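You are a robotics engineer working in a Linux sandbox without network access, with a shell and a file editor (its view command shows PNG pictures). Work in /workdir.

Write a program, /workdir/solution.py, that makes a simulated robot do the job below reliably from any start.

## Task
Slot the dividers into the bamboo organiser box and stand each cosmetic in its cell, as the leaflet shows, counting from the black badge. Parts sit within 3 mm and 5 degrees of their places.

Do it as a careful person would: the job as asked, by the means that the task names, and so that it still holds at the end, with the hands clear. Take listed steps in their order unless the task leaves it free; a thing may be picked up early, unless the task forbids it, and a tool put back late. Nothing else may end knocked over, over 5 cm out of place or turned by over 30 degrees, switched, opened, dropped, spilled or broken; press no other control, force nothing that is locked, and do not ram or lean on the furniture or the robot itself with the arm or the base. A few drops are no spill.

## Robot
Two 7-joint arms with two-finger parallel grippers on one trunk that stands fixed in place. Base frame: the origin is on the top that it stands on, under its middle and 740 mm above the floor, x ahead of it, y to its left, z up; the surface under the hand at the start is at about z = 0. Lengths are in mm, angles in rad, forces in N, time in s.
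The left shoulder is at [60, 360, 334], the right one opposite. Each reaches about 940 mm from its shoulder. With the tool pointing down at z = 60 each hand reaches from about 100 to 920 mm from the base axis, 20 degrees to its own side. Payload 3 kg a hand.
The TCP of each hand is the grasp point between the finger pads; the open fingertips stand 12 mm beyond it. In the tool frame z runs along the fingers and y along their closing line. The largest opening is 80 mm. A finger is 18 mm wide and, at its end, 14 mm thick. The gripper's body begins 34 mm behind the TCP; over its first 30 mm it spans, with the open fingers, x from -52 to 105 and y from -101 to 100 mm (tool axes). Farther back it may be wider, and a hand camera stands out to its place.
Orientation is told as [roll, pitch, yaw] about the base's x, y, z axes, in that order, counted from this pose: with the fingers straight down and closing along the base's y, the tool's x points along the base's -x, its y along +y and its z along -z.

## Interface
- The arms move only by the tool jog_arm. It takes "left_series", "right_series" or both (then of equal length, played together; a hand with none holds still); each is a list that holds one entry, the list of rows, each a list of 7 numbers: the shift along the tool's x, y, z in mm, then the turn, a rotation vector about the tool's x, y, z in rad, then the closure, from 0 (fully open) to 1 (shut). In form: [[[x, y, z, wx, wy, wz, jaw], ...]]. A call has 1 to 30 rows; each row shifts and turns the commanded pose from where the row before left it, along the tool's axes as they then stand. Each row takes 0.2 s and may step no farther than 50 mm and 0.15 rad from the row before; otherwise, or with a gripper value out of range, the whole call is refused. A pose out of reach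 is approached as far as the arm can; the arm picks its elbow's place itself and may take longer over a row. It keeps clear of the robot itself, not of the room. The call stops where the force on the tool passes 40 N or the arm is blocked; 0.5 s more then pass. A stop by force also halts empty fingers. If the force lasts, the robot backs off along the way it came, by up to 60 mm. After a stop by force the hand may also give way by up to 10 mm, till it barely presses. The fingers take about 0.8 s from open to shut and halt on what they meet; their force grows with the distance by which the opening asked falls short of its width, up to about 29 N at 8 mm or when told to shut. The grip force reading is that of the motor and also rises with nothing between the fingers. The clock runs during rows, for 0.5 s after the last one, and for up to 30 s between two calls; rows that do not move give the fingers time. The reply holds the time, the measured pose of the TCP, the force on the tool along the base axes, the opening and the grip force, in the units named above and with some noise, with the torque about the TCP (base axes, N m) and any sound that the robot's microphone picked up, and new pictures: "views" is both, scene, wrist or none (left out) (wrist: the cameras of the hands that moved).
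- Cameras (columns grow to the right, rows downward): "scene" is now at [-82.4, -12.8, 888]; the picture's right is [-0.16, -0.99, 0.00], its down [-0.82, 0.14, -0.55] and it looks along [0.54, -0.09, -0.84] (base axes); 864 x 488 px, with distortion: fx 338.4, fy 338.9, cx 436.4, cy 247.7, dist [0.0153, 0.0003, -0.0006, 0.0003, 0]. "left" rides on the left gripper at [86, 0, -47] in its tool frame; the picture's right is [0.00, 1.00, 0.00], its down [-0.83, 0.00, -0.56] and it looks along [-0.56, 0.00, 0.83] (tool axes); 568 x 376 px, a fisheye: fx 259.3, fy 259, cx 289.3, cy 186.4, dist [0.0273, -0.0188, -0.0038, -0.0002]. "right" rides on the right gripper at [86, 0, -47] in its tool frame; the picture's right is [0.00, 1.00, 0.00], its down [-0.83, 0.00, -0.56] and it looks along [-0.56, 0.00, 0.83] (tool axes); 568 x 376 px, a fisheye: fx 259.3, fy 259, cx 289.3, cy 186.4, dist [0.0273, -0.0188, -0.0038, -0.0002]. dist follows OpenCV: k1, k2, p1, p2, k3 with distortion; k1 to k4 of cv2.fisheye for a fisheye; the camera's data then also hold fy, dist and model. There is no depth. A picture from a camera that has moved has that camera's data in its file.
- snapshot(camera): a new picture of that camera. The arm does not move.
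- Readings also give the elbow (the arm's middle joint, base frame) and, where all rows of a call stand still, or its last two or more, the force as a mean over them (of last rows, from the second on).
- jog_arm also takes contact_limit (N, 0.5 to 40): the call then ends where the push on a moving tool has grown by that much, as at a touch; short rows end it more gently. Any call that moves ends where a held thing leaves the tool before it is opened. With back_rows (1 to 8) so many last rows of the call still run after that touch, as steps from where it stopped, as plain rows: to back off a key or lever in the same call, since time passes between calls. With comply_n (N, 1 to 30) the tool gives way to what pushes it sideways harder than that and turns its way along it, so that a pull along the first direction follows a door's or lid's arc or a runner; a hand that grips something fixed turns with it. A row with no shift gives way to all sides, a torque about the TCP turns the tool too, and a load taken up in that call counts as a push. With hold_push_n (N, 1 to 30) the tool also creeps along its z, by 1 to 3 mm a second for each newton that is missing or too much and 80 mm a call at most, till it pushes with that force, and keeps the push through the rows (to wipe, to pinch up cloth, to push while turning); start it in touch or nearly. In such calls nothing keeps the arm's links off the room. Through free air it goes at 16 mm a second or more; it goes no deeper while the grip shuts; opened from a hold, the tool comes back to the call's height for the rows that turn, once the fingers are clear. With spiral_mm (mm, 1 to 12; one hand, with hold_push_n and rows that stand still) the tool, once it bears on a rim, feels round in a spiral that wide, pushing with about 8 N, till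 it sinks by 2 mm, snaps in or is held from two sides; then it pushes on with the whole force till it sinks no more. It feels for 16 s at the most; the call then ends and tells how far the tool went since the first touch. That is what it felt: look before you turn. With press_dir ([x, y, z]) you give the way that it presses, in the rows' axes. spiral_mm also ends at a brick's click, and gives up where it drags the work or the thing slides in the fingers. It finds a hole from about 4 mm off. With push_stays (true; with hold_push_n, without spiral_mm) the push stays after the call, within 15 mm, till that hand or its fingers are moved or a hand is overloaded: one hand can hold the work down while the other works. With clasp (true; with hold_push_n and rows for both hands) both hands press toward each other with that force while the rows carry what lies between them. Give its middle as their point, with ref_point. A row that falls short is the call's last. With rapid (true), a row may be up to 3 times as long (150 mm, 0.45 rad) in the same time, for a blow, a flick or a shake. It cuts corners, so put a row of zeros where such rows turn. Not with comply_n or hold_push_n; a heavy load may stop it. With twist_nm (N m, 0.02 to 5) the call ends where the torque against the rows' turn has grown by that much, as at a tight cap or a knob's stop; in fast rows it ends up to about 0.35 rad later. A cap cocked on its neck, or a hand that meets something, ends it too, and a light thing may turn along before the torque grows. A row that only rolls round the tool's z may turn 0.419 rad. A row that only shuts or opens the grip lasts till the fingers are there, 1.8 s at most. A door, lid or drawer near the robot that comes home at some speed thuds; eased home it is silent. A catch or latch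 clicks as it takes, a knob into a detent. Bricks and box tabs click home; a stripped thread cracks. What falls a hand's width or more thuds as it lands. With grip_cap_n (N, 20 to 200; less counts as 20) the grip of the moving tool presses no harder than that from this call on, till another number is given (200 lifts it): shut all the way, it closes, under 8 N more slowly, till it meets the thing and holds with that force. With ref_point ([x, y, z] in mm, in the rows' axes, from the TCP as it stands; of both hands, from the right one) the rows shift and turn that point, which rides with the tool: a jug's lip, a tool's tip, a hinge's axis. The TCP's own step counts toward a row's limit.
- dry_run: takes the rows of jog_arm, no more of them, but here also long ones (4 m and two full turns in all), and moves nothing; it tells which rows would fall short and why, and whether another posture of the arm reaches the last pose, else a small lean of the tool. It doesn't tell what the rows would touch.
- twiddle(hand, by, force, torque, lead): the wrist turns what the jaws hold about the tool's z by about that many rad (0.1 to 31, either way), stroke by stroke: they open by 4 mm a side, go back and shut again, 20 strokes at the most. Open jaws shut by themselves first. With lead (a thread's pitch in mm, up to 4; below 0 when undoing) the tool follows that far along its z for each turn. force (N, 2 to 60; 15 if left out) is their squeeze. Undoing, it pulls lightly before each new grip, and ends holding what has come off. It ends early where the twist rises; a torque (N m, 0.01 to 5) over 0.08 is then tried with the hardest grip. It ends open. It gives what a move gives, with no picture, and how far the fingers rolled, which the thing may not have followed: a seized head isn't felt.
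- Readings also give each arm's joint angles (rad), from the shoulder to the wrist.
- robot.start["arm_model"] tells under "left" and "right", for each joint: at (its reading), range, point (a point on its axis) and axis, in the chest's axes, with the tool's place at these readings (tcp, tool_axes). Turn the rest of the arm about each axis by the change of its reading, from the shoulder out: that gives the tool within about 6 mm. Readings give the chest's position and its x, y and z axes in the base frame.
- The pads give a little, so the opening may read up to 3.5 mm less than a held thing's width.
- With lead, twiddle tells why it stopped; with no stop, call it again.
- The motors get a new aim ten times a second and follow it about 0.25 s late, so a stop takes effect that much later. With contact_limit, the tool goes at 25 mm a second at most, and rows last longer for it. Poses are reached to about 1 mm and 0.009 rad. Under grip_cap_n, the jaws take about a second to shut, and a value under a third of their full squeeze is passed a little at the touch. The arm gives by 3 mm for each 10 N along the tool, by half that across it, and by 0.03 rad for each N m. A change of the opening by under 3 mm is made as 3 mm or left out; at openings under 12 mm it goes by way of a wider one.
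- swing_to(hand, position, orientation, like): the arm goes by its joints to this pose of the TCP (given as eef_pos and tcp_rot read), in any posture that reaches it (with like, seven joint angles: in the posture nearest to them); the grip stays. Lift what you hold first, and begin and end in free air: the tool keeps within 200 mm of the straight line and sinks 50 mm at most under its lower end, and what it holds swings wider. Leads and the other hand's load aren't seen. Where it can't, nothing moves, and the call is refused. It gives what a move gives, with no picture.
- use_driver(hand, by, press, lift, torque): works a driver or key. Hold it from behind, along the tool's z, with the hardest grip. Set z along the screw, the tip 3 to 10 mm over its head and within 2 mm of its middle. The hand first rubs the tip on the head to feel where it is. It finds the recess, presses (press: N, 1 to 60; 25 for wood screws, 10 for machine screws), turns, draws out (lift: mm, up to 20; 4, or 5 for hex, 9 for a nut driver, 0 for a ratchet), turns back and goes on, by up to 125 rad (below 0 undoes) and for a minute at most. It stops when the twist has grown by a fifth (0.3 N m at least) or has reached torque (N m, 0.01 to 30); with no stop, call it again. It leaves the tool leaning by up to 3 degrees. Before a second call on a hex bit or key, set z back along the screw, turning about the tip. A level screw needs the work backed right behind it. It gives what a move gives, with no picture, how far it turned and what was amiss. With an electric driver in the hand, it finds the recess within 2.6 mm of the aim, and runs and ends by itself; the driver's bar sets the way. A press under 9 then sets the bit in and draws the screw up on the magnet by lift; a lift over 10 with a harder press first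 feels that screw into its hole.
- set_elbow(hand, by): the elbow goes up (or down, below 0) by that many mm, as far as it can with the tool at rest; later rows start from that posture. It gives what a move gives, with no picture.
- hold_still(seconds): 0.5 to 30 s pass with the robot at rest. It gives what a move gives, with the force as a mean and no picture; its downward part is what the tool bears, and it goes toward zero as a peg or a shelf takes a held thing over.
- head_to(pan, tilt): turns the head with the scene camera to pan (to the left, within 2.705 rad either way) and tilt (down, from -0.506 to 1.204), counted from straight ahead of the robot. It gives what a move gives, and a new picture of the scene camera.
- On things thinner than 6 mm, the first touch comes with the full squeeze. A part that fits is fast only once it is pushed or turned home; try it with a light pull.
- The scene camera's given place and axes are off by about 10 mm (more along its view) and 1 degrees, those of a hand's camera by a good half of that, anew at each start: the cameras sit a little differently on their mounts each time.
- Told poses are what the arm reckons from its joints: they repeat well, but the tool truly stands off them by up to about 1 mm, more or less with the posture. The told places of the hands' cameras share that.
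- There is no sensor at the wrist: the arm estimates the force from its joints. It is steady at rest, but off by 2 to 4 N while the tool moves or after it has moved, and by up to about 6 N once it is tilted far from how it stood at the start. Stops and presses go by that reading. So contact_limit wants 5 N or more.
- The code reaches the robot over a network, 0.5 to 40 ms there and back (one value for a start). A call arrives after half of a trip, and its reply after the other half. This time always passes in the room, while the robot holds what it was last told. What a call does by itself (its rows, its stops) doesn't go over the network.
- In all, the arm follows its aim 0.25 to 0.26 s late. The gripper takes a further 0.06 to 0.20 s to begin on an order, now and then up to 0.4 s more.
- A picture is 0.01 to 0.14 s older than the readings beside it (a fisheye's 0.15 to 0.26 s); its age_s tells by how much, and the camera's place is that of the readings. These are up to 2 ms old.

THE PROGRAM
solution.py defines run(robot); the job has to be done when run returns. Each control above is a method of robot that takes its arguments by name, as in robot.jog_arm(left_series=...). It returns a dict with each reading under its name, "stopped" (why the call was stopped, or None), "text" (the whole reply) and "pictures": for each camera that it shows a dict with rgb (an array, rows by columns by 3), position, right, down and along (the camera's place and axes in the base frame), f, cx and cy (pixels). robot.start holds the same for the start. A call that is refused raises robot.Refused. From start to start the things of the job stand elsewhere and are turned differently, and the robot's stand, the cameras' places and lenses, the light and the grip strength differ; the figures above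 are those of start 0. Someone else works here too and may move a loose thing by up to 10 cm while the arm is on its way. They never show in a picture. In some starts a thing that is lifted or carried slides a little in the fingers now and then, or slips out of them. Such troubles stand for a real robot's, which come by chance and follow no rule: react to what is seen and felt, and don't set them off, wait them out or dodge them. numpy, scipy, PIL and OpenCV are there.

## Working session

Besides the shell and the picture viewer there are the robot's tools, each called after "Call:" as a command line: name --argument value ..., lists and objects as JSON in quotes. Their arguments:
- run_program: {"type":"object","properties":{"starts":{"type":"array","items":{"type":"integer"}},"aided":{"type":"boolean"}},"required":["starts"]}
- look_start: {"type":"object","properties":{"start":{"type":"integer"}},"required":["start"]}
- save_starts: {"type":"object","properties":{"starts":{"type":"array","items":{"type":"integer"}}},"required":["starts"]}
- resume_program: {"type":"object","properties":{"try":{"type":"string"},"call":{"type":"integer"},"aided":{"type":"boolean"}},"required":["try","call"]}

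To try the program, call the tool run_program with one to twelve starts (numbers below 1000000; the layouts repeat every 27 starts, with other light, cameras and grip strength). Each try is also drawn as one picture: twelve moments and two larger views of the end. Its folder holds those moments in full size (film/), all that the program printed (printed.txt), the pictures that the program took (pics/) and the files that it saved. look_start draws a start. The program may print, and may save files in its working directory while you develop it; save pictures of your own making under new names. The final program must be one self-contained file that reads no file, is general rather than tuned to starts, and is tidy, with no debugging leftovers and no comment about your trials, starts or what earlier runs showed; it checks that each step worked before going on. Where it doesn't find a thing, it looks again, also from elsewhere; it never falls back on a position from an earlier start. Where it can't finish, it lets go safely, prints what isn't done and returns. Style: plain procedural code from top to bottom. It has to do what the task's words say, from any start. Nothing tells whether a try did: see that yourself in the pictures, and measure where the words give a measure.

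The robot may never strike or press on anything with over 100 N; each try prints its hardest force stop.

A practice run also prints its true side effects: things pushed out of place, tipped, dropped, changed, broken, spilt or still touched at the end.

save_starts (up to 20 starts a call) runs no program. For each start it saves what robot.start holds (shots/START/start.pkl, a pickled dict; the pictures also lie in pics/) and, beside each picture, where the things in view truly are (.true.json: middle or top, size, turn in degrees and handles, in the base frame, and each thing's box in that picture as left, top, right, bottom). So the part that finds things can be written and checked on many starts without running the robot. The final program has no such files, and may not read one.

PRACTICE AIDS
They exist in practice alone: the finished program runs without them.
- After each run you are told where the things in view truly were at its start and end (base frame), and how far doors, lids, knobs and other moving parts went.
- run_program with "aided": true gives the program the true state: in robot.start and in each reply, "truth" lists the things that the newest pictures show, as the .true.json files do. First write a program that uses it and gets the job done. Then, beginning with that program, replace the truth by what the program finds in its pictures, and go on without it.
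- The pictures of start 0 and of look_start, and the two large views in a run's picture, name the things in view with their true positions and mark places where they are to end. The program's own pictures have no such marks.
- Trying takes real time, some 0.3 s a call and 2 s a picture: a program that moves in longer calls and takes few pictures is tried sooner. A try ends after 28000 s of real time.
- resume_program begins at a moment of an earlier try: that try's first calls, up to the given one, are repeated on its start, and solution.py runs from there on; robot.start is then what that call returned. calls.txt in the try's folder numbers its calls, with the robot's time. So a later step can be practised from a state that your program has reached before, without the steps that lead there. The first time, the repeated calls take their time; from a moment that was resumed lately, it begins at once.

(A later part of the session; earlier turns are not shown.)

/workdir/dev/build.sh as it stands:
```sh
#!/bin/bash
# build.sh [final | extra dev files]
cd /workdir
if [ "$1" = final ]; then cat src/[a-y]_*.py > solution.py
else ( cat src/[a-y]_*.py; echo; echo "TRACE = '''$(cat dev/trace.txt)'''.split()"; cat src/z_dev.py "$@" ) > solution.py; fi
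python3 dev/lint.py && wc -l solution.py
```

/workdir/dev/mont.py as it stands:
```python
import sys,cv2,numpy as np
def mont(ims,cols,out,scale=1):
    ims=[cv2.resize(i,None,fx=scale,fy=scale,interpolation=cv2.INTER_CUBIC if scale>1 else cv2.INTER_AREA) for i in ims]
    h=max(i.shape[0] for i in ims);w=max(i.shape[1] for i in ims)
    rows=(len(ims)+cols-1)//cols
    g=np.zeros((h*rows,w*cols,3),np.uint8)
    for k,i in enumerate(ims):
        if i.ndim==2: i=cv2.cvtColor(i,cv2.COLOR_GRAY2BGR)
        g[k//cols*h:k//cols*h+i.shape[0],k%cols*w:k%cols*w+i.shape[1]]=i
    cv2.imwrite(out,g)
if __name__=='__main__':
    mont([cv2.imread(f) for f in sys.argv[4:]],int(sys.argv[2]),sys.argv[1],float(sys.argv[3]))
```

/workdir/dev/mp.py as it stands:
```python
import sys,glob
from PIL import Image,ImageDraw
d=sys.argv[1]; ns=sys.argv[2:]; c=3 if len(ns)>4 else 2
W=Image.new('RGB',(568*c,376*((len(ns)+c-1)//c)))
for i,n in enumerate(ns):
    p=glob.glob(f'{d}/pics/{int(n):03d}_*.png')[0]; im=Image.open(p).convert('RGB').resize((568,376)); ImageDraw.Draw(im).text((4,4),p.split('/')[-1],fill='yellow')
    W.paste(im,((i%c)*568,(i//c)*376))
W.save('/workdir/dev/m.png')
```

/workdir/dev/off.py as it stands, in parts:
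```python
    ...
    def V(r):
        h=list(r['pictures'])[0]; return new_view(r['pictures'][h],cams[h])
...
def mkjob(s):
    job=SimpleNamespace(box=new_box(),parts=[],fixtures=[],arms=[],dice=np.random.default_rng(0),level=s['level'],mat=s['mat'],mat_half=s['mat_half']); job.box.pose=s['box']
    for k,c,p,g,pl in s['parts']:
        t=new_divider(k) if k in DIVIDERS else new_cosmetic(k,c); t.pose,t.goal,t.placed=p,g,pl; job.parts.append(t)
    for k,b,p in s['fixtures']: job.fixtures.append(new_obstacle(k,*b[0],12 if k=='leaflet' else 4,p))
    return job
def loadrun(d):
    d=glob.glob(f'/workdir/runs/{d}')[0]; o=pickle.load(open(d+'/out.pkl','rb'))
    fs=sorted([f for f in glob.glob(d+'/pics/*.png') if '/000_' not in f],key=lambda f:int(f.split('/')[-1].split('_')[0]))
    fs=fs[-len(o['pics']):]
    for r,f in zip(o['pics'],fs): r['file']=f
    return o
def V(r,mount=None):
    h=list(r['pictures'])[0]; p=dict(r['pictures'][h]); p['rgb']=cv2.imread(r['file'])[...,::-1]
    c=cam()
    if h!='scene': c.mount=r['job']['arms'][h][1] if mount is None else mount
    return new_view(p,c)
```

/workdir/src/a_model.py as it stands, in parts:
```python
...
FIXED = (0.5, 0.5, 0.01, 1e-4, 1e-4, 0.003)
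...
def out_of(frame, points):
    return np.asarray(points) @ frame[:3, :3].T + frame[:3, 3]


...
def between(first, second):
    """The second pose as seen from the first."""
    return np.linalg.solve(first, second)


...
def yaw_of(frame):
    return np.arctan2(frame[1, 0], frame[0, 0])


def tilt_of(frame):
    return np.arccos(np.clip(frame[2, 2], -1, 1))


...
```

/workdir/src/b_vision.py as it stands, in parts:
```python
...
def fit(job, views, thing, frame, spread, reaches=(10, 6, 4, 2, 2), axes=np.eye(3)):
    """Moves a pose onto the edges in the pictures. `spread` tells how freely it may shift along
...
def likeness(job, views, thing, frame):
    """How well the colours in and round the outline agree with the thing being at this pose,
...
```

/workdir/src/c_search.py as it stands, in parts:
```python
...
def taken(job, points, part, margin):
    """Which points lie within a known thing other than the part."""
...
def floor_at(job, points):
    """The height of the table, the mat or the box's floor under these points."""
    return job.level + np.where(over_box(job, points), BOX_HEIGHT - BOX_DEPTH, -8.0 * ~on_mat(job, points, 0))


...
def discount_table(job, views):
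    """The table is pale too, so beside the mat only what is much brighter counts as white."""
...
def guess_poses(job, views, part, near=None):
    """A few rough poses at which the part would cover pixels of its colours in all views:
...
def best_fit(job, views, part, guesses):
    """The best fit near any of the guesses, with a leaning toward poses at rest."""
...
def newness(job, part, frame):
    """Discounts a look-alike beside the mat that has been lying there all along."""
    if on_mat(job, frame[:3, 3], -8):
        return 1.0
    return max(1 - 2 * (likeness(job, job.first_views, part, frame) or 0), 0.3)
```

View /workdir/dev/m.png

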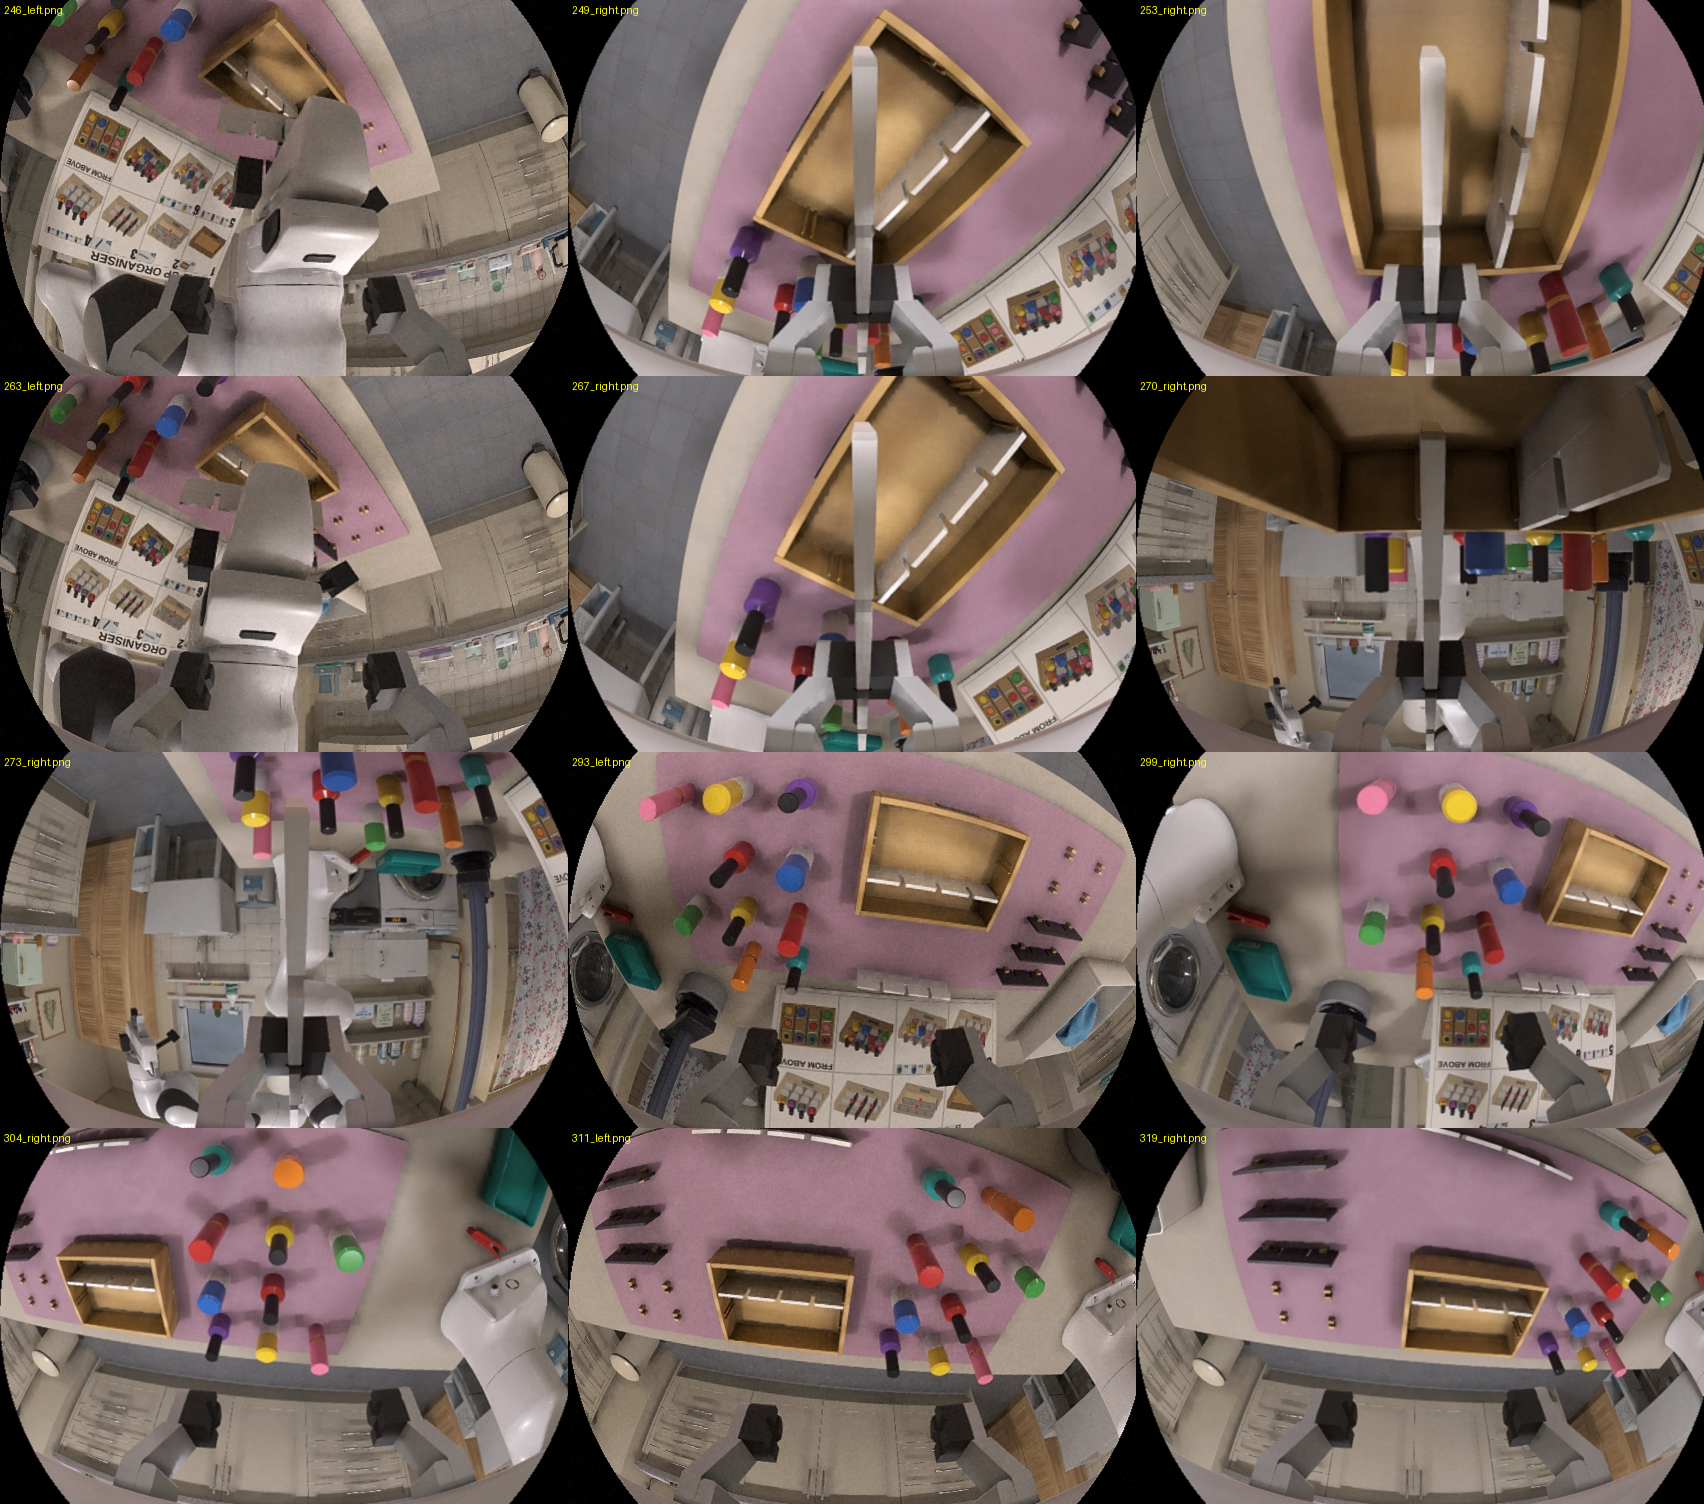

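```bash
cd /workdir && cat dev/trace.txt; cat dev/lg.sh dev/off.py; dev/build.sh
```

```text
calibrate read_leaflet survey deal_with inspect free_hands stand_up clear_neighbour set_down find_box_again prepare plan_handover drag_clear
#!/bin/bash
# lg.sh run [from [to]]
f=/workdir/runs/$1/log.txt; p=$(grep -m1 " prepare " $f | awk '{print $1+1}'); a=${2:-${p:-0}}
awk -v a=$a -v b=${3:-999999} '$1>=a && $1<=b' $f | grep -v -E "lower|confirm.*True|has_slid.*False|plan_handover.*None|free_hands|survey ..|deal_with .*None|dry|close_on.*t0.0>|inspect|stand_up .*None" | sed 's/ -> None//; s/held=<[^>]*> //g; s/span=[0-9.]* //g; s/  */ /g; s/white //; s/black //; s/ divider//; s/ [0-9.]*s$//' | cut -c1-${W:-150} | head -${N:-30}
import sys,glob,pickle,time
sys.path.insert(0,'/workdir/dev')
for f in sorted(glob.glob('/workdir/src/[a-y]_*.py')): exec(compile(open(f).read(),f,'exec'))
from mont import mont
np.set_printoptions(precision=2,suppress=True,linewidth=200)
COLS=['red','teal','purple','yellow','pink','red','orange','green','blue','yellow']
KIND={'nail varnish':'varnish','lipstick tube':'lipstick','balm stick':'balm'}
def cam(): return SimpleNamespace(mount=np.eye(4),gain=np.full(3,1/140,np.float32),hand=None)
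def truejob(T):
    job=SimpleNamespace(box=new_box(),parts=[],fixtures=[],arms=[],dice=np.random.default_rng(0),level=8.0); k=0
    for t in T:
        P=pose(t['centre'],(0,0,np.radians(t['yaw'])))
        if 'box' in t['name']: job.box.pose=P@pose((0,0,21)); continue
        if 'div' in t['name']: th=new_divider(t['name'])
        else: th=new_cosmetic(KIND[t['name']],COLS[k]); k+=1
        th.pose=P; job.parts.append(th)
    return job
PAL=np.array([[90,60,30],[230,170,210],[255,255,255],[0,0,0],[255,60,160],[255,0,0],[255,128,0],[255,255,0],[0,200,0],[0,200,200],[0,0,255],[130,0,200]],np.uint8)[:,::-1]
def bgr(v): return np.clip(v.image/v.gain,0,255).astype(np.uint8)[...,::-1].copy()
def labimg(v): return (PAL[v.labels]*np.where(v.valid,1,.4)[...,None]).astype(np.uint8)
def draw(job,v,things,s=2):
    im=cv2.resize(bgr(v),None,fx=s,fy=s,interpolation=cv2.INTER_CUBIC)
    for t in things:
        if t.pose is None or not len(t.edges): continue
        for u in project(v,outline(job,v,t,t.pose)[0]): cv2.circle(im,tuple(np.rint((u+.5)*s-.5).astype(int).tolist()),1,(0,255,0),-1)
    return im
def load6(s):
    out=pickle.load(open(f'/workdir/runs/006_start{s}/out.pkl','rb')); job=truejob(out[0]['truth']); cams={h:cam() for h in('left','right','scene')}
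    cal=pickle.load(open('/workdir/dev/cal.pkl','rb'))
    for h in('left','right'): cams[h].mount=pose(cal[s,h][:3],cal[s,h][3:])
    def V(r):
        h=list(r['pictures'])[0]; return new_view(r['pictures'][h],cams[h])
    return out,job,cams,V
def mkjob(s):
    job=SimpleNamespace(box=new_box(),parts=[],fixtures=[],arms=[],dice=np.random.default_rng(0),level=s['level'],mat=s['mat'],mat_half=s['mat_half']); job.box.pose=s['box']
    for k,c,p,g,pl in s['parts']:
        t=new_divider(k) if k in DIVIDERS else new_cosmetic(k,c); t.pose,t.goal,t.placed=p,g,pl; job.parts.append(t)
    for k,b,p in s['fixtures']: job.fixtures.append(new_obstacle(k,*b[0],12 if k=='leaflet' else 4,p))
    return job
def loadrun(d):
    d=glob.glob(f'/workdir/runs/{d}')[0]; o=pickle.load(open(d+'/out.pkl','rb'))
    fs=sorted([f for f in glob.glob(d+'/pics/*.png') if '/000_' not in f],key=lambda f:int(f.split('/')[-1].split('_')[0]))
    fs=fs[-len(o['pics']):]
    for r,f in zip(o['pics'],fs): r['file']=f
    return o
def V(r,mount=None):
    h=list(r['pictures'])[0]; p=dict(r['pictures'][h]); p['rgb']=cv2.imread(r['file'])[...,::-1]
    c=cam()
    if h!='scene': c.mount=r['job']['arms'][h][1] if mount is None else mount
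    return new_view(p,c)
unused: ['sys']
1811 solution.py
```

Call:
run_program --starts '[61,966]' --aided true

```text
start 61: the program ran to its end; ended at 1502 s after 837 calls; force stops 0; side effects: none; picture: runs/047_start61/film.png
truly, at the start (base frame, mm): bamboo organiser box middle [467.0, -28.0, 29.0], turned 135.0 degrees; long divider middle [672.0, -148.0, 26.0], turned 135.0 degrees; long divider middle [633.0, -187.0, 26.0], turned 135.0 degrees; short divider middle [590.0, -230.0, 26.0], turned 135.0 degrees; short divider middle [552.0, -269.0, 26.0], turned 135.0 degrees; short divider middle [513.0, -308.0, 26.0], turned 135.0 degrees; nail varnish middle [297.0, 113.0, 45.0], turned 135.0 degrees; nail varnish middle [240.0, -42.0, 45.0], turned 135.0 degrees; nail varnish middle [400.0, 117.0, 45.0], turned 135.0 degrees; nail varnish middle [244.0, 60.0, 45.0], turned 135.0 degrees; lipstick tube middle [301.0, 216.0, 46.0], turned 135.0 degrees; lipstick tube middle [293.0, 11.0, 46.0], turned 135.0 degrees; lipstick tube middle [191.0, 7.0, 46.0], turned 135.0 degrees; balm stick middle [194.0, 110.0, 39.0], turned 135.0 degrees; balm stick middle [346.0, 64.0, 39.0], turned 135.0 degrees; balm stick middle [350.0, 166.0, 39.0], turned 135.0 degrees
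truly, at the end (base frame, mm): bamboo organiser box middle [466.0, -30.0, 29.0], turned 135.0 degrees; long divider middle [480.0, -16.0, 32.0], turned 135.0 degrees; long divider middle [451.0, -44.0, 32.0], turned 135.0 degrees; short divider middle [466.0, -30.0, 32.0], turned 45.0 degrees; short divider middle [494.0, -59.0, 32.0], turned -135.0 degrees; short divider middle [437.0, -2.0, 32.0], turned 45.0 degrees; nail varnish middle [481.0, -101.0, 51.0], turned 136.0 degrees; nail varnish middle [194.0, -76.0, 20.0], turned 131.0 degrees; nail varnish middle [424.0, -45.0, 51.0], turned 132.0 degrees; nail varnish middle [394.0, -15.0, 51.0], turned 135.0 degrees; lipstick tube middle [509.0, -72.0, 52.0], turned 123.0 degrees; lipstick tube middle [481.0, -44.0, 52.0], turned 135.0 degrees; lipstick tube middle [424.0, 12.0, 52.0], turned 111.0 degrees; balm stick middle [537.0, -44.0, 45.0], turned -168.0 degrees; balm stick middle [481.0, 12.0, 45.0], turned 149.0 degrees; balm stick middle [452.0, 41.0, 45.0], turned 129.0 degrees
Setback: the teal varnish is not where it was.
Setback: the teal varnish is not in sight.
Setback: the teal varnish is not in sight.
Setback: the teal varnish is not in sight.
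Not in place: teal varnish.

start 966: the program ran to its end; ended at 727 s after 460 calls; force stops 0; side effects: none; picture: runs/047_start966/film.png
truly, at the start (base frame, mm): bamboo organiser box middle [560.0, -100.0, 29.0], turned 90.0 degrees; long divider middle [620.0, -330.0, 26.0], turned 90.0 degrees; long divider middle [565.0, -330.0, 26.0], turned 90.0 degrees; short divider middle [505.0, -330.0, 26.0], turned 90.0 degrees; short divider middle [450.0, -330.0, 26.0], turned 90.0 degrees; short divider middle [395.0, -330.0, 26.0], turned 90.0 degrees; nail varnish middle [540.0, 120.0, 45.0], turned 90.0 degrees; nail varnish middle [390.0, 50.0, 45.0], turned 90.0 degrees; nail varnish middle [615.0, 50.0, 45.0], turned 90.0 degrees; nail varnish middle [465.0, 120.0, 45.0], turned 90.0 degrees; lipstick tube middle [615.0, 190.0, 46.0], turned 90.0 degrees; lipstick tube middle [465.0, 50.0, 46.0], turned 90.0 degrees; lipstick tube middle [390.0, 120.0, 46.0], turned 90.0 degrees; balm stick middle [465.0, 190.0, 39.0], turned 90.0 degrees; balm stick middle [540.0, 50.0, 39.0], turned 90.0 degrees; balm stick middle [615.0, 120.0, 39.0], turned 90.0 degrees
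truly, at the end (base frame, mm): bamboo organiser box middle [562.0, -101.0, 29.0], turned 90.0 degrees; long divider middle [582.0, -102.0, 32.0], turned 90.0 degrees; long divider middle [541.0, -102.0, 32.0], turned 90.0 degrees; short divider middle [562.0, -102.0, 32.0], turned 180.0 degrees; short divider middle [562.0, -142.0, 32.0], turned 180.0 degrees; short divider middle [562.0, -62.0, 32.0], turned -180.0 degrees; nail varnish middle [522.0, -162.0, 51.0], turned 94.0 degrees; nail varnish middle [521.0, -122.0, 51.0], turned 89.0 degrees; nail varnish middle [522.0, -82.0, 51.0], turned 89.0 degrees; nail varnish middle [522.0, -42.0, 51.0], turned 91.0 degrees; lipstick tube middle [561.0, -161.0, 52.0], turned 105.0 degrees; lipstick tube middle [562.0, -120.0, 52.0], turned 118.0 degrees; lipstick tube middle [562.0, -42.0, 52.0], turned 113.0 degrees; balm stick middle [601.0, -162.0, 45.0], turned 107.0 degrees; balm stick middle [601.0, -81.0, 45.0], turned 90.0 degrees; balm stick middle [601.0, -41.0, 45.0], turned 110.0 degrees
All parts are in place.
```

```bash
cd /workdir && N=30 W=170 dev/lg.sh 047_start61; cat dev/show.py
```

```text
 305 ERR deal_with the teal varnish is not where it was
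 415 locate teal varnish None m [0.29 0.29 0.31 0.25]
 439 ERR deal_with the teal varnish is not in sight
 557 locate teal varnish None m [0.34 0.32 0.3 0.26]
 557 ERR deal_with the teal varnish is not in sight
 667 locate teal varnish None m [0.35 0.27 0.25 0.28]
 667 ERR deal_with the teal varnish is not in sight
 837 END clock 1501.8 cpu 73 pics 146
# show.py run:call ...   crops of pictures with the believed outlines
exec(open('/workdir/dev/off.py').read())
ims=[]; full='-f' in sys.argv
for a in [a for a in sys.argv[1:] if a[0]!='-']:
    d,n=a.split(':'); o=loadrun(d); r=min(o['pics'],key=lambda r:abs(r['n']-int(n)))
    job=mkjob(r['job']); v=V(r)
    im=draw(job,v,[job.box,*job.parts],1 if full else 2)
    ims.append(im if full else im[200:560,400:760])
k=2 if full else 3
ims+=[0*ims[0]]*(-len(ims)%k)
cv2.imwrite('/workdir/dev/m.png',np.vstack([np.hstack(ims[i:i+k]) for i in range(0,len(ims),k)]))
```

```bash
cd /workdir && grep -n "teal" runs/047_start61/log.txt | head -5 | cut -c1-200; python3 - <<'EOF'
import pickle
o=pickle.load(open('/workdir/runs/047_start61/out.pkl','rb'))
last=None
for r in o['pics']:
    if r['n']>420: break
    T=[t for t in r['truth'] or [] if t['name']=='nail varnish' and t['centre'][0]<290 and t['centre'][1]<0]
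    s=T and (T[0]['centre'],T[0]['tilt'])
    if r['n']>225: print(r['n'],'/'.join(r['stack'][-4:-1]),list(r['pictures'])[0],s if s!=last else '')
    last=s
EOF
sed -n '/^2[3-9][0-9] /p;/^30[0-5] /p' runs/047_start61/moves.txt | cut -c1-190 | tail -32
```

```text
12: 127    locate teal varnish <[240.  -42.2  45. ] y-31.2 t0.0> err[ 0.  -0.2  0. ] true y135.0 t0 -> None m [0.89 0.39]
63: 305 ERR deal_with the teal varnish is not where it was
73: 415    locate teal varnish None  -> None m [0.29 0.29 0.31 0.25]
80: 439 ERR deal_with the teal varnish is not in sight
93: 557    locate teal varnish None  -> None m [0.34 0.32 0.3  0.26]
228 deal_with/pick_up/close_on right 
235 deal_with/put_in/line_up right ([194.0, -76.0, 20.0], 107)
243 attempt/deal_with/put_in right 
247 inspect/close_views/look right 
251 inspect/close_views/look right 
255 inspect/close_views/look right 
260 inspect/close_views/look left 
264 deal_with/pick_up/close_on left 
271 deal_with/put_in/line_up left 
278 attempt/deal_with/put_in left 
286 deal_with/pick_up/close_on right 
293 deal_with/put_in/line_up right 
300 attempt/deal_with/put_in right 
305 deal_with/pick_up/close_on left 
310 survey/overview/look left 
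316 survey/overview/look right 
320 survey/overview/look right 
327 survey/overview/look left 
333 survey/overview/look right 
337 survey/overview/look right 
341 survey/overview/look right 
345 survey/overview/look right 
352 locate/close_views/look right 
359 locate/close_views/look left 
363 locate/close_views/look left 
367 locate/close_views/look left 
372 locate/close_views/look left 
376 locate/close_views/look left 
380 locate/close_views/look left 
384 locate/close_views/look left 
390 locate/close_views/look left 
395 locate/close_views/look right 
400 locate/close_views/look right 
405 locate/close_views/look right 
420 deal_with/pick_up/close_on right 
241 428.3 deal_with/put_in/let_go right 9 [438.4, -1.5, 122.1] [0.003, -0.002, 0.778] [1.6, -1.6, 0.6] 15.2 [0.6, 0.3, 0.2, 2.3, -0.1, 0.5, 0.0] 
245 433.2 close_views/look/travel right 15 [457.4, -26.3, 204.2] [-0.004, -0.154, -0.337] [-0.3, -1.8, 1.1] 59.6 [0.6, 0.1, 0.1, 2.4, -0.2, 0.6, 1.2] 
249 438.2 close_views/look/travel right 16 [462.8, -37.2, 203.9] [-0.002, -0.145, 1.234] [1.3, -1.4, 1.5] 59.6 [0.5, 0.1, 0.2, 2.4, 0.1, 0.6, -0.7] 
253 443.3 close_views/look/travel right 16 [473.7, -32.2, 204.0] [-0.002, -0.147, 2.803] [0.3, 0.4, 0.8] 59.6 [0.4, 0.2, 0.3, 2.2, 0.1, 0.9, -2.2] 
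256 450.9 look/park/travel right 29 [380.8, -619.6, 370.7] [0.0, -0.002, -0.003] [0.4, -1.2, 1.2] 59.6 [-0.5, -0.4, -0.2, 2.4, -0.1, 1.2, -0.6] 
258 456.7 close_views/look/travel left 26 [467.9, -21.9, 203.3] [-0.003, -0.151, -1.908] [0.1, -0.6, 1.3] 60.0 [0.7, 0.2, 0.1, 2.2, 0.2, 0.7, -1.3] 
262 460.9 pick_up/close_on/travel left 9 [399.3, 116.3, 150.8] [0.002, 0.0, -1.524] [-1.1, -0.4, 1.6] 38.0 [0.6, -0.0, 0.0, 2.7, 0.0, 0.5, -0.9] 
265 466.4 deal_with/pick_up/close_on left 18 [397.9, 116.1, 70.9] [0.002, 0.0, -1.524] [-0.8, -1.8, 1.1] 38.0 [0.6, 0.2, -0.0, 2.7, 0.0, 0.3, -0.9] 
266 467.5 deal_with/pick_up/close_on left 1 [397.9, 116.2, 70.7] [0.002, 0.0, -1.524] [-0.8, -1.7, 1.0] 16.8 [0.6, 0.2, -0.0, 2.7, 0.0, 0.3, -0.9] 
267 469.2 attempt/deal_with/pick_up left 6 [397.9, 116.0, 125.4] [0.002, 0.0, -1.524] [-0.5, -0.9, -0.7] 16.8 [0.6, 0.0, -0.0, 2.7, -0.0, 0.4, -0.9] 
269 471.4 line_up/hover_over/travel left 8 [423.2, -44.9, 126.4] [0.001, -0.002, -1.574] [0.2, 0.4, 1.1] 16.8 [0.8, 0.3, 0.1, 2.2, -0.0, 0.6, -0.7] 
272 473.7 attempt/deal_with/put_in left 2 [423.3, -44.8, 126.5] [0.001, -0.002, -1.574] [0.2, 0.4, 1.0] 16.8 [0.8, 0.3, 0.1, 2.2, -0.0, 0.6, -0.7] 
273 477.4 deal_with/put_in/lower left 16 [423.0, -45.0, 82.8] [0.001, 0.0, -1.574] [0.6, -1.0, -0.3] 16.8 [0.8, 0.4, 0.1, 2.2, -0.1, 0.5, -0.7] 
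274 480.2 deal_with/put_in/lower left 12 [423.6, -45.0, 76.4] [-0.002, 0.0, -1.574] [0.0, -0.3, 0.8] 16.8 [0.8, 0.4, 0.0, 2.2, -0.0, 0.5, -0.7] ['stopped in row 12 (left hand): the force on 
275 481.1 deal_with/put_in/let_go left 1 [423.6, -45.0, 76.3] [-0.002, 0.0, -1.574] [0.3, -0.5, 0.2] 27.8 [0.8, 0.4, 0.0, 2.2, -0.0, 0.5, -0.7] 
276 483.4 deal_with/put_in/let_go left 9 [424.0, -45.0, 150.7] [-0.002, 0.0, -1.574] [0.3, -1.0, 0.3] 27.8 [0.8, 0.3, 0.1, 2.2, -0.0, 0.6, -0.7] 
279 491.2 choose_grip/park/travel left 29 [379.2, 620.5, 369.7] [0.002, 0.002, -0.002] [-0.6, -1.7, 0.8] 27.8 [-0.0, -0.5, -0.6, 2.4, -0.3, 1.2, -0.4] 
280 492.1 park/travel/move left 0 [379.2, 620.4, 369.7] [0.002, 0.0, -0.002] [-0.6, -1.9, 1.1] 27.8 [-0.1, -0.5, -0.5, 2.4, -0.3, 1.2, -0.5] ['left hand out of reach, approached as far as th
282 499.1 pick_up/close_on/travel right 30 [299.2, 114.1, 151.8] [0.002, -0.002, 1.827] [0.8, -2.2, 1.4] 38.6 [0.4, 0.3, 0.7, 2.3, -0.3, 0.6, -0.5] 
283 500.4 close_on/travel/move right 0 [299.3, 114.0, 152.5] [0.002, -0.002, 1.827] [0.7, -1.8, 0.4] 38.6 [0.8, 0.2, 0.3, 2.3, -0.1, 0.6, -0.6] ['right hand out of reach, approached as far a
284 501.1 pick_up/close_on/travel right 1 [299.4, 113.9, 152.3] [0.002, -0.002, 1.827] [0.7, -1.7, 0.4] 38.6 [0.8, 0.2, 0.3, 2.3, -0.1, 0.6, -0.6] 
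287 506.6 deal_with/pick_up/close_on right 18 [298.3, 113.3, 71.8] [0.002, -0.002, 1.827] [0.4, -1.7, 1.1] 38.6 [0.8, 0.4, 0.2, 2.3, -0.2, 0.5, -0.6] 
288 507.7 deal_with/pick_up/close_on right 1 [298.3, 113.2, 71.6] [0.002, -0.002, 1.827] [0.4, -1.7, 1.1] 16.8 [0.8, 0.4, 0.2, 2.3, -0.2, 0.5, -0.6] 
289 509.4 attempt/deal_with/pick_up right 6 [298.3, 113.2, 127.2] [0.002, -0.002, 1.827] [-0.3, -1.6, -0.3] 16.8 [0.8, 0.3, 0.3, 2.3, -0.2, 0.6, -0.6] 
291 512.9 line_up/hover_over/travel right 14 [480.1, -102.0, 129.0] [-0.007, 0.004, 1.829] [0.8, -1.5, 1.4] 16.8 [0.4, 0.2, 0.1, 2.4, -0.1, 0.5, -1.2] 
294 515.2 attempt/deal_with/put_in right 2 [480.1, -100.8, 130.2] [-0.007, 0.004, 1.829] [0.6, -1.6, 1.2] 16.8 [0.4, 0.2, 0.1, 2.4, -0.1, 0.5, -1.2] 
295 519.1 deal_with/put_in/lower right 17 [480.2, -101.3, 83.4] [0.002, 0.004, 1.829] [0.0, -2.0, 1.2] 16.8 [0.4, 0.3, 0.1, 2.4, -0.1, 0.4, -1.2] 
296 521.6 deal_with/put_in/lower right 12 [480.8, -101.0, 77.6] [0.002, 0.004, 1.829] [0.5, -2.8, 1.7] 16.8 [0.4, 0.3, 0.1, 2.4, -0.1, 0.4, -1.2] ['stopped in row 10 (right hand): the force 
297 522.6 deal_with/put_in/let_go right 1 [480.8, -101.0, 77.5] [0.002, 0.004, 1.829] [0.5, -2.7, 1.2] 27.8 [0.4, 0.3, 0.1, 2.4, -0.1, 0.4, -1.2] 
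298 524.9 deal_with/put_in/let_go right 9 [480.3, -100.6, 152.6] [0.002, 0.004, 1.829] [-0.1, -1.0, -0.4] 27.8 [0.4, 0.1, 0.1, 2.4, -0.0, 0.6, -1.2] 
301 531.8 choose_grip/park/travel right 25 [380.5, -622.4, 367.6] [0.007, -0.004, 0.007] [0.1, -1.4, 1.0] 27.8 [-0.3, -0.5, -0.3, 2.4, -0.1, 1.2, -0.6] 
303 538.4 pick_up/close_on/travel left 29 [238.0, -41.4, 150.3] [0.0, -0.002, -1.856] [-0.4, -1.2, 0.5] 37.8 [0.7, 0.0, 0.4, 2.6, -0.0, 0.5, -0.7] 
```

```bash
cd /workdir && python3 - <<'EOF'
import pickle
o=pickle.load(open('/workdir/runs/047_start61/out.pkl','rb'))
last=None
for r in o['pics']:
    if r['n']>240: break
    T=[t for t in r['truth'] or [] if t['name']=='nail varnish' and t['centre'][0]<290 and t['centre'][1]<0]
    s=T and (T[0]['centre'],T[0]['tilt'])
    if r['n']>100: print(r['n'],r['stack'][-2],list(r['pictures'])[0][0],s if s!=last else '=',end=' | ')
    last=s
EOF
python3 dev/show.py -f 047_start61:305 047_start61:310 047_start61:372 047_start61:376 047_start61:380 047_start61:384
```

```text
103 look r = | 110 look l = | 117 look r = | 121 look r = | 127 look r = | 131 close_on r = | 138 line_up r = | 146 put_in r = | 150 close_on r = | 157 line_up r = | 165 put_in r = | 169 look r = | 173 look r = | 177 look r = | 182 look l = | 187 close_on r = | 195 line_up r = | 203 put_in r = | 207 close_on r = | 214 line_up r = | 222 put_in r = | 228 close_on r = | 235 line_up r ([194.0, -76.0, 20.0], 107) | 
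```

View /workdir/dev/m.png

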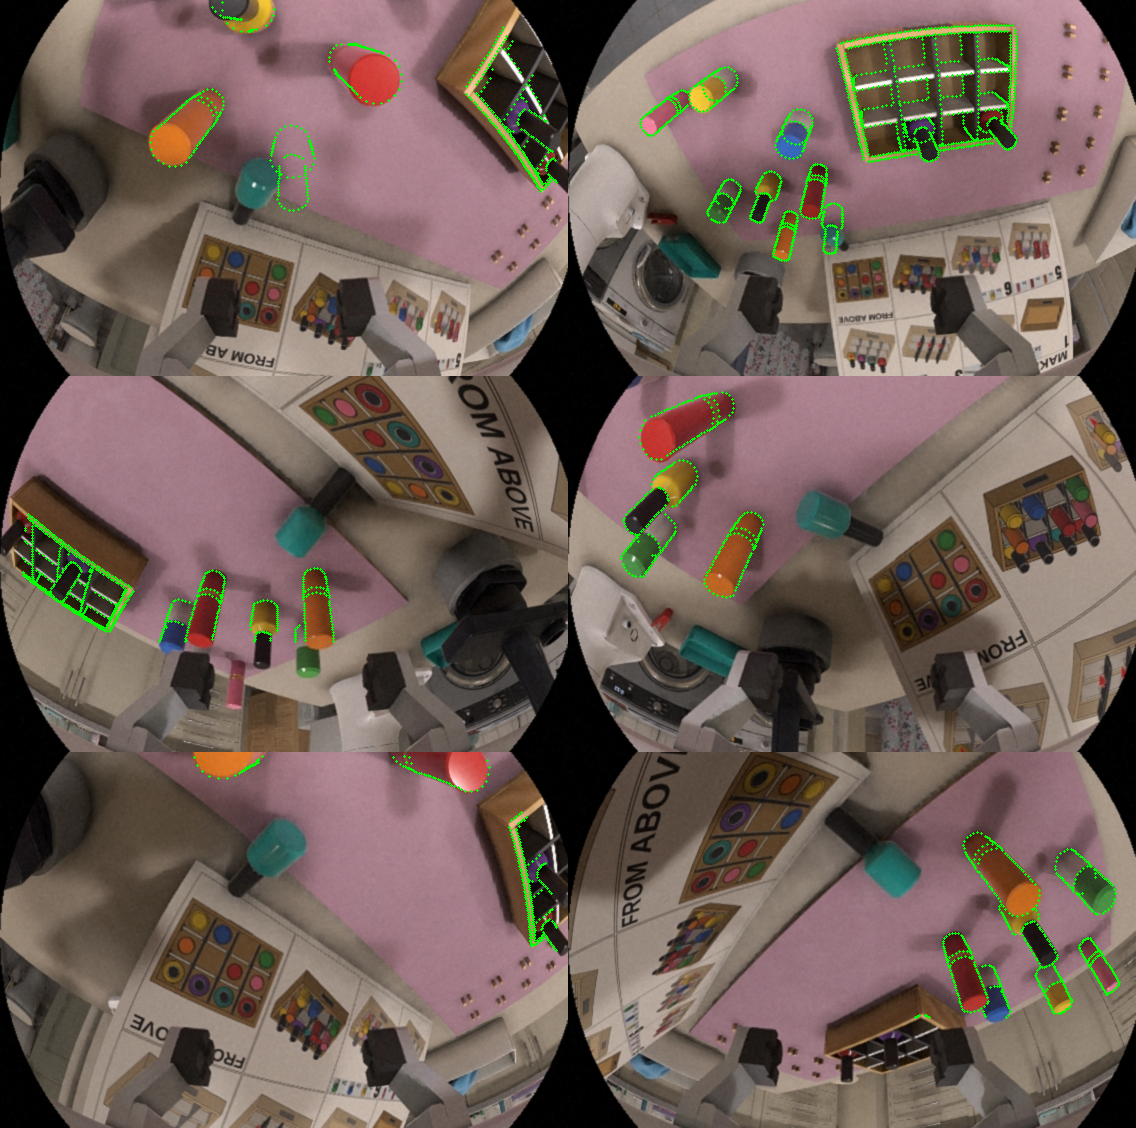

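```bash
cd /workdir && sed -n '/^22[4-9] /p;/^23[0-5] /p' runs/047_start61/moves.txt | cut -c1-170; cat > dev/t17.py <<'EOF'
exec(open('/workdir/dev/off.py').read())
o=loadrun('047_start61'); P={r['n']:r for r in o['pics']}
job=mkjob(P[384]['job']); part=[p for p in job.parts if p.colour=='teal'][0]
job.first_views=[V(r) for r in o['pics'] if 'overview' in r['stack'] and r['n']<130]; discount_table(job,job.first_views)
T=[t for t in P[384]['truth'] if t['name']=='nail varnish' and t['centre'][0]<200][0]; print(T)
near=[V(P[n]) for n in (372,376,380,384)]; discount_table(job,near)
place=np.array([240,-42,28.])
for k in range(2):
  G=guess_poses(job,near,part,place)
  for g in G:
    c,f=best_fit(job,near,part,[g]); 
    if f is None: continue
    core=out_of(f, part.skin[:, :3] - 2 * part.skin[:, 3:6])
    print(g[:3,3],round(np.degrees(tilt_of(g))),'->',f[:3,3],round(np.degrees(tilt_of(f))),'c %.2f'%c,'m %.2f'%fit(job,near,part,f,FIXED,[2])[1],'lik %.2f'%likeness(job,near,part,f),'bur %.2f %.2f'%(taken(job,core,part,.5).mean(),np.mean(core[:,2]<floor_at(job,core)-1)),'new %.2f'%newness(job,part,f))
EOF
python3 dev/t17.py
```

```text
224 395.3 choose_grip/park/travel right 9 [377.2, -619.8, 369.3] [0.002, -0.002, -0.003] [0.3, -1.1, 0.7] 15.0 [-0.7, -0.4, 0.0, 2.4, 0.0, 1.2, -0.7] 
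226 401.9 pick_up/close_on/travel right 28 [528.6, -291.3, 118.2] [0.249, 0.004, 2.358] [-1.3, -1.4, 0.8] 35.0 [0.0, 0.2, 0.2, 2.3, -0.3, 0.8, -2.0] 
229 407.4 deal_with/pick_up/close_on right 18 [514.3, -304.9, 40.8] [0.249, 0.004, 2.358] [-0.1, -1.1, 1.3] 35.0 [-0.0, 0.4, 0.1, 2.4, -0.4, 0.6, -1.9] 
230 408.5 deal_with/pick_up/close_on right 1 [515.5, -305.1, 41.4] [0.23, 0.0, 2.355] [3.1, -1.1, 0.9] 4.0 [-0.0, 0.4, 0.1, 2.4, -0.4, 0.6, -1.9] 
231 410.2 attempt/deal_with/pick_up right 6 [514.4, -305.1, 95.7] [0.246, 0.0, 2.353] [-0.6, -1.1, 0.6] 3.2 [-0.0, 0.3, 0.2, 2.4, -0.3, 0.7, -2.0] 
233 414.2 line_up/hover_over/travel right 17 [439.9, -0.4, 97.1] [0.002, 0.005, 0.787] [-0.4, -2.1, 0.0] 3.2 [0.6, 0.3, 0.2, 2.3, -0.1, 0.5, 0.0] 
{'name': 'nail varnish', 'centre': [194.0, -76.0, 20.0], 'size': [30.0, 30.0, 74.0], 'yaw': 132.0, 'tilt': 107, 'foot_top_z': [-11.0, 50.0]}
[195.54 -79.49  20.44] 98 -> [193.24 -76.2   19.74] 108 c 0.21 m 0.86 lik 0.62 bur 0.18 0.00 new 0.80
[190.36 -73.48  23.61] 105 -> [193.24 -76.2   19.76] 107 c 0.21 m 0.85 lik 0.62 bur 0.18 0.00 new 0.79
[194.89 -78.08  25.94] 92 -> [193.23 -76.21  19.75] 108 c 0.22 m 0.86 lik 0.63 bur 0.18 0.00 new 0.80
[201.12 -77.11  21.98] 98 -> [193.21 -76.25  19.75] 108 c 0.21 m 0.85 lik 0.63 bur 0.18 0.00 new 0.80
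[191.45 -74.6   18.35] 98 -> [193.22 -76.23  19.74] 107 c 0.21 m 0.85 lik 0.62 bur 0.18 0.00 new 0.80
[187.62 -69.62  20.54] 105 -> [193.23 -76.19  19.72] 108 c 0.21 m 0.85 lik 0.63 bur 0.18 0.00 new 0.79
[192.48 -72.65  25.25] 103 -> [193.22 -76.22  19.73] 107 c 0.21 m 0.84 lik 0.63 bur 0.18 0.00 new 0.79
[196.48 -80.13  22.97] 104 -> [193.21 -76.22  19.75] 107 c 0.21 m 0.85 lik 0.62 bur 0.18 0.00 new 0.79
[190.67 -72.43  20.19] 113 -> [193.23 -76.22  19.74] 108 c 0.21 m 0.85 lik 0.63 bur 0.18 0.00 new 0.79
[197.1  -77.78  18.55] 89 -> [193.23 -76.2   19.76] 108 c 0.21 m 0.86 lik 0.63 bur 0.18 0.00 new 0.80
[202.49 -77.22  18.71] 100 -> [196.09 -77.83  19.44] 109 c 0.16 m 0.60 lik 0.63 bur 0.17 0.00 new 0.81
[211.15 -78.33  27.56] 84 -> [208.87 -80.48  25.89] 80 c 0.16 m 0.36 lik 0.47 bur 0.00 0.00 new 0.77
```

```bash
cd /workdir && cat > dev/t18.py <<'EOF'
exec(open('/workdir/dev/off.py').read())
for d in sorted(glob.glob('/workdir/runs/0[2-4]*/out.pkl')):
    o=pickle.load(open(d,'rb'))
    R=[r for r in o['pics'] if r['job'] and r['job']['fixtures']]
    if not R or not any('read_leaflet' in r['stack'] for r in o['pics']): continue
    j=R[0]['job']; f=between(j['box'],j['fixtures'][0][2])
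    print(d.split('/')[3],f[:3,3],'yaw %.1f slope %.1f'%(np.degrees(yaw_of(f)),np.degrees(tilt_of(f))),'far end y %.1f'%out_of(f,(-300,0,0))[1])
EOF
python3 dev/t18.py; ls runs/046_start966/pics | grep png | sed -n 33,60p | tr '\n' ' '
```

```text
021_start12 [171.42 300.91  11.33] yaw 4.5 slope 60.6 far end y 277.4
021_start13 [179.55 302.69  11.67] yaw 3.4 slope 60.2 far end y 284.9
021_start14 [192.13 280.55  11.44] yaw -0.4 slope 59.1 far end y 282.6
027_start15 [164.23 281.98  11.08] yaw 0.2 slope 60.5 far end y 281.1
027_start16 [143.96 271.88  10.28] yaw -1.3 slope 60.1 far end y 278.9
027_start17 [196.78 304.43  10.73] yaw 5.2 slope 59.8 far end y 277.1
027_start18 [165.93 300.56  11.  ] yaw 3.3 slope 59.2 far end y 283.3
027_start19 [187.21 296.19  10.91] yaw 1.8 slope 59.0 far end y 286.8
027_start20 [159.82 288.92  11.8 ] yaw 3.3 slope 60.7 far end y 271.9
027_start21 [183.93 275.5   11.34] yaw -4.7 slope 60.0 far end y 300.1
027_start22 [146.06 277.47  10.33] yaw 0.6 slope 60.6 far end y 274.1
028_start23 [193.45 308.28  10.63] yaw 5.7 slope 59.6 far end y 278.6
028_start24 [171.16 299.71  11.81] yaw 2.6 slope 60.3 far end y 286.0
028_start28 [141.83 290.19  11.43] yaw 0.5 slope 61.8 far end y 287.8
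035_start28 [141.87 289.75  11.8 ] yaw 0.2 slope 61.1 far end y 288.8
036_start25 [171.14 279.64  11.2 ] yaw -0.9 slope 58.9 far end y 284.4
037_start26 [163.67 273.78  11.32] yaw -2.6 slope 60.2 far end y 287.5
043_start29 [150.95 285.51  11.21] yaw 0.3 slope 60.1 far end y 284.2
043_start30 [155.27 271.73  10.91] yaw -1.4 slope 58.8 far end y 278.8
043_start34 [136.34 291.95  10.75] yaw 3.6 slope 60.5 far end y 273.1
047_start61 [136.12 292.01  11.14] yaw 3.4 slope 60.3 far end y 274.3
047_start966 [183.73 275.66  11.01] yaw -4.8 slope 59.4 far end y 301.0
167_left.png 170_right.png 175_right.png 182_right.png 189_left.png 193_right.png 201_right.png 212_right.png 219_left.png 223_left.png 231_right.png 235_right.png 239_right.png 243_right.png 248_right.png 252_right.png 260_right.png 270_left.png 274_right.png 277_right.png 286_right.png 290_right.png 297_right.png 306_right.png 310_right.png 314_right.png 319_right.png 323_right.png 
```

```bash
cd /workdir && ls runs/046_start966/pics | grep png | sed -n 28,34p | tr '\n' ' '; python3 dev/mp.py runs/046_start966 $(ls runs/046_start966/pics | grep png | sed -n 31,32p | cut -c1-3) 167 170 175 182; sed -n 136,170p runs/046_start966/calls.txt | awk '{printf "%s:%s:%s ", $1,$2,substr($4,1,5)}'
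```

```text
133_right.png 138_right.png 142_right.png 147_right.png 155_right.png 167_left.png 170_right.png 136:208.3:dry_r 137:211.1:jog_a 138:211.1:dry_r 139:216.6:jog_a 140:217.8:hold_ 141:217.8:snaps 142:223.4:jog_a 143:224.6:hold_ 144:224.6:snaps 145:235.5:jog_a 146:236.7:set_e 147:237.9:hold_ 148:237.9:snaps 149:239.9:jog_a 150:240.2:dry_r 151:247.0:jog_a 152:249.1:jog_a 153:250.3:hold_ 154:250.3:snaps 155:251.3:jog_a 156:251.3:dry_r 157:255.4:jog_a 158:255.4:dry_r 159:260.7:jog_a 160:261.9:hold_ 161:261.9:snaps 162:267.3:jog_a 163:268.5:hold_ 164:268.5:snaps 165:279.3:jog_a 166:280.9:jog_a 167:282.8:jog_a 168:282.9:dry_r 169:287.2:jog_a 170:288.4:hold_ 
```

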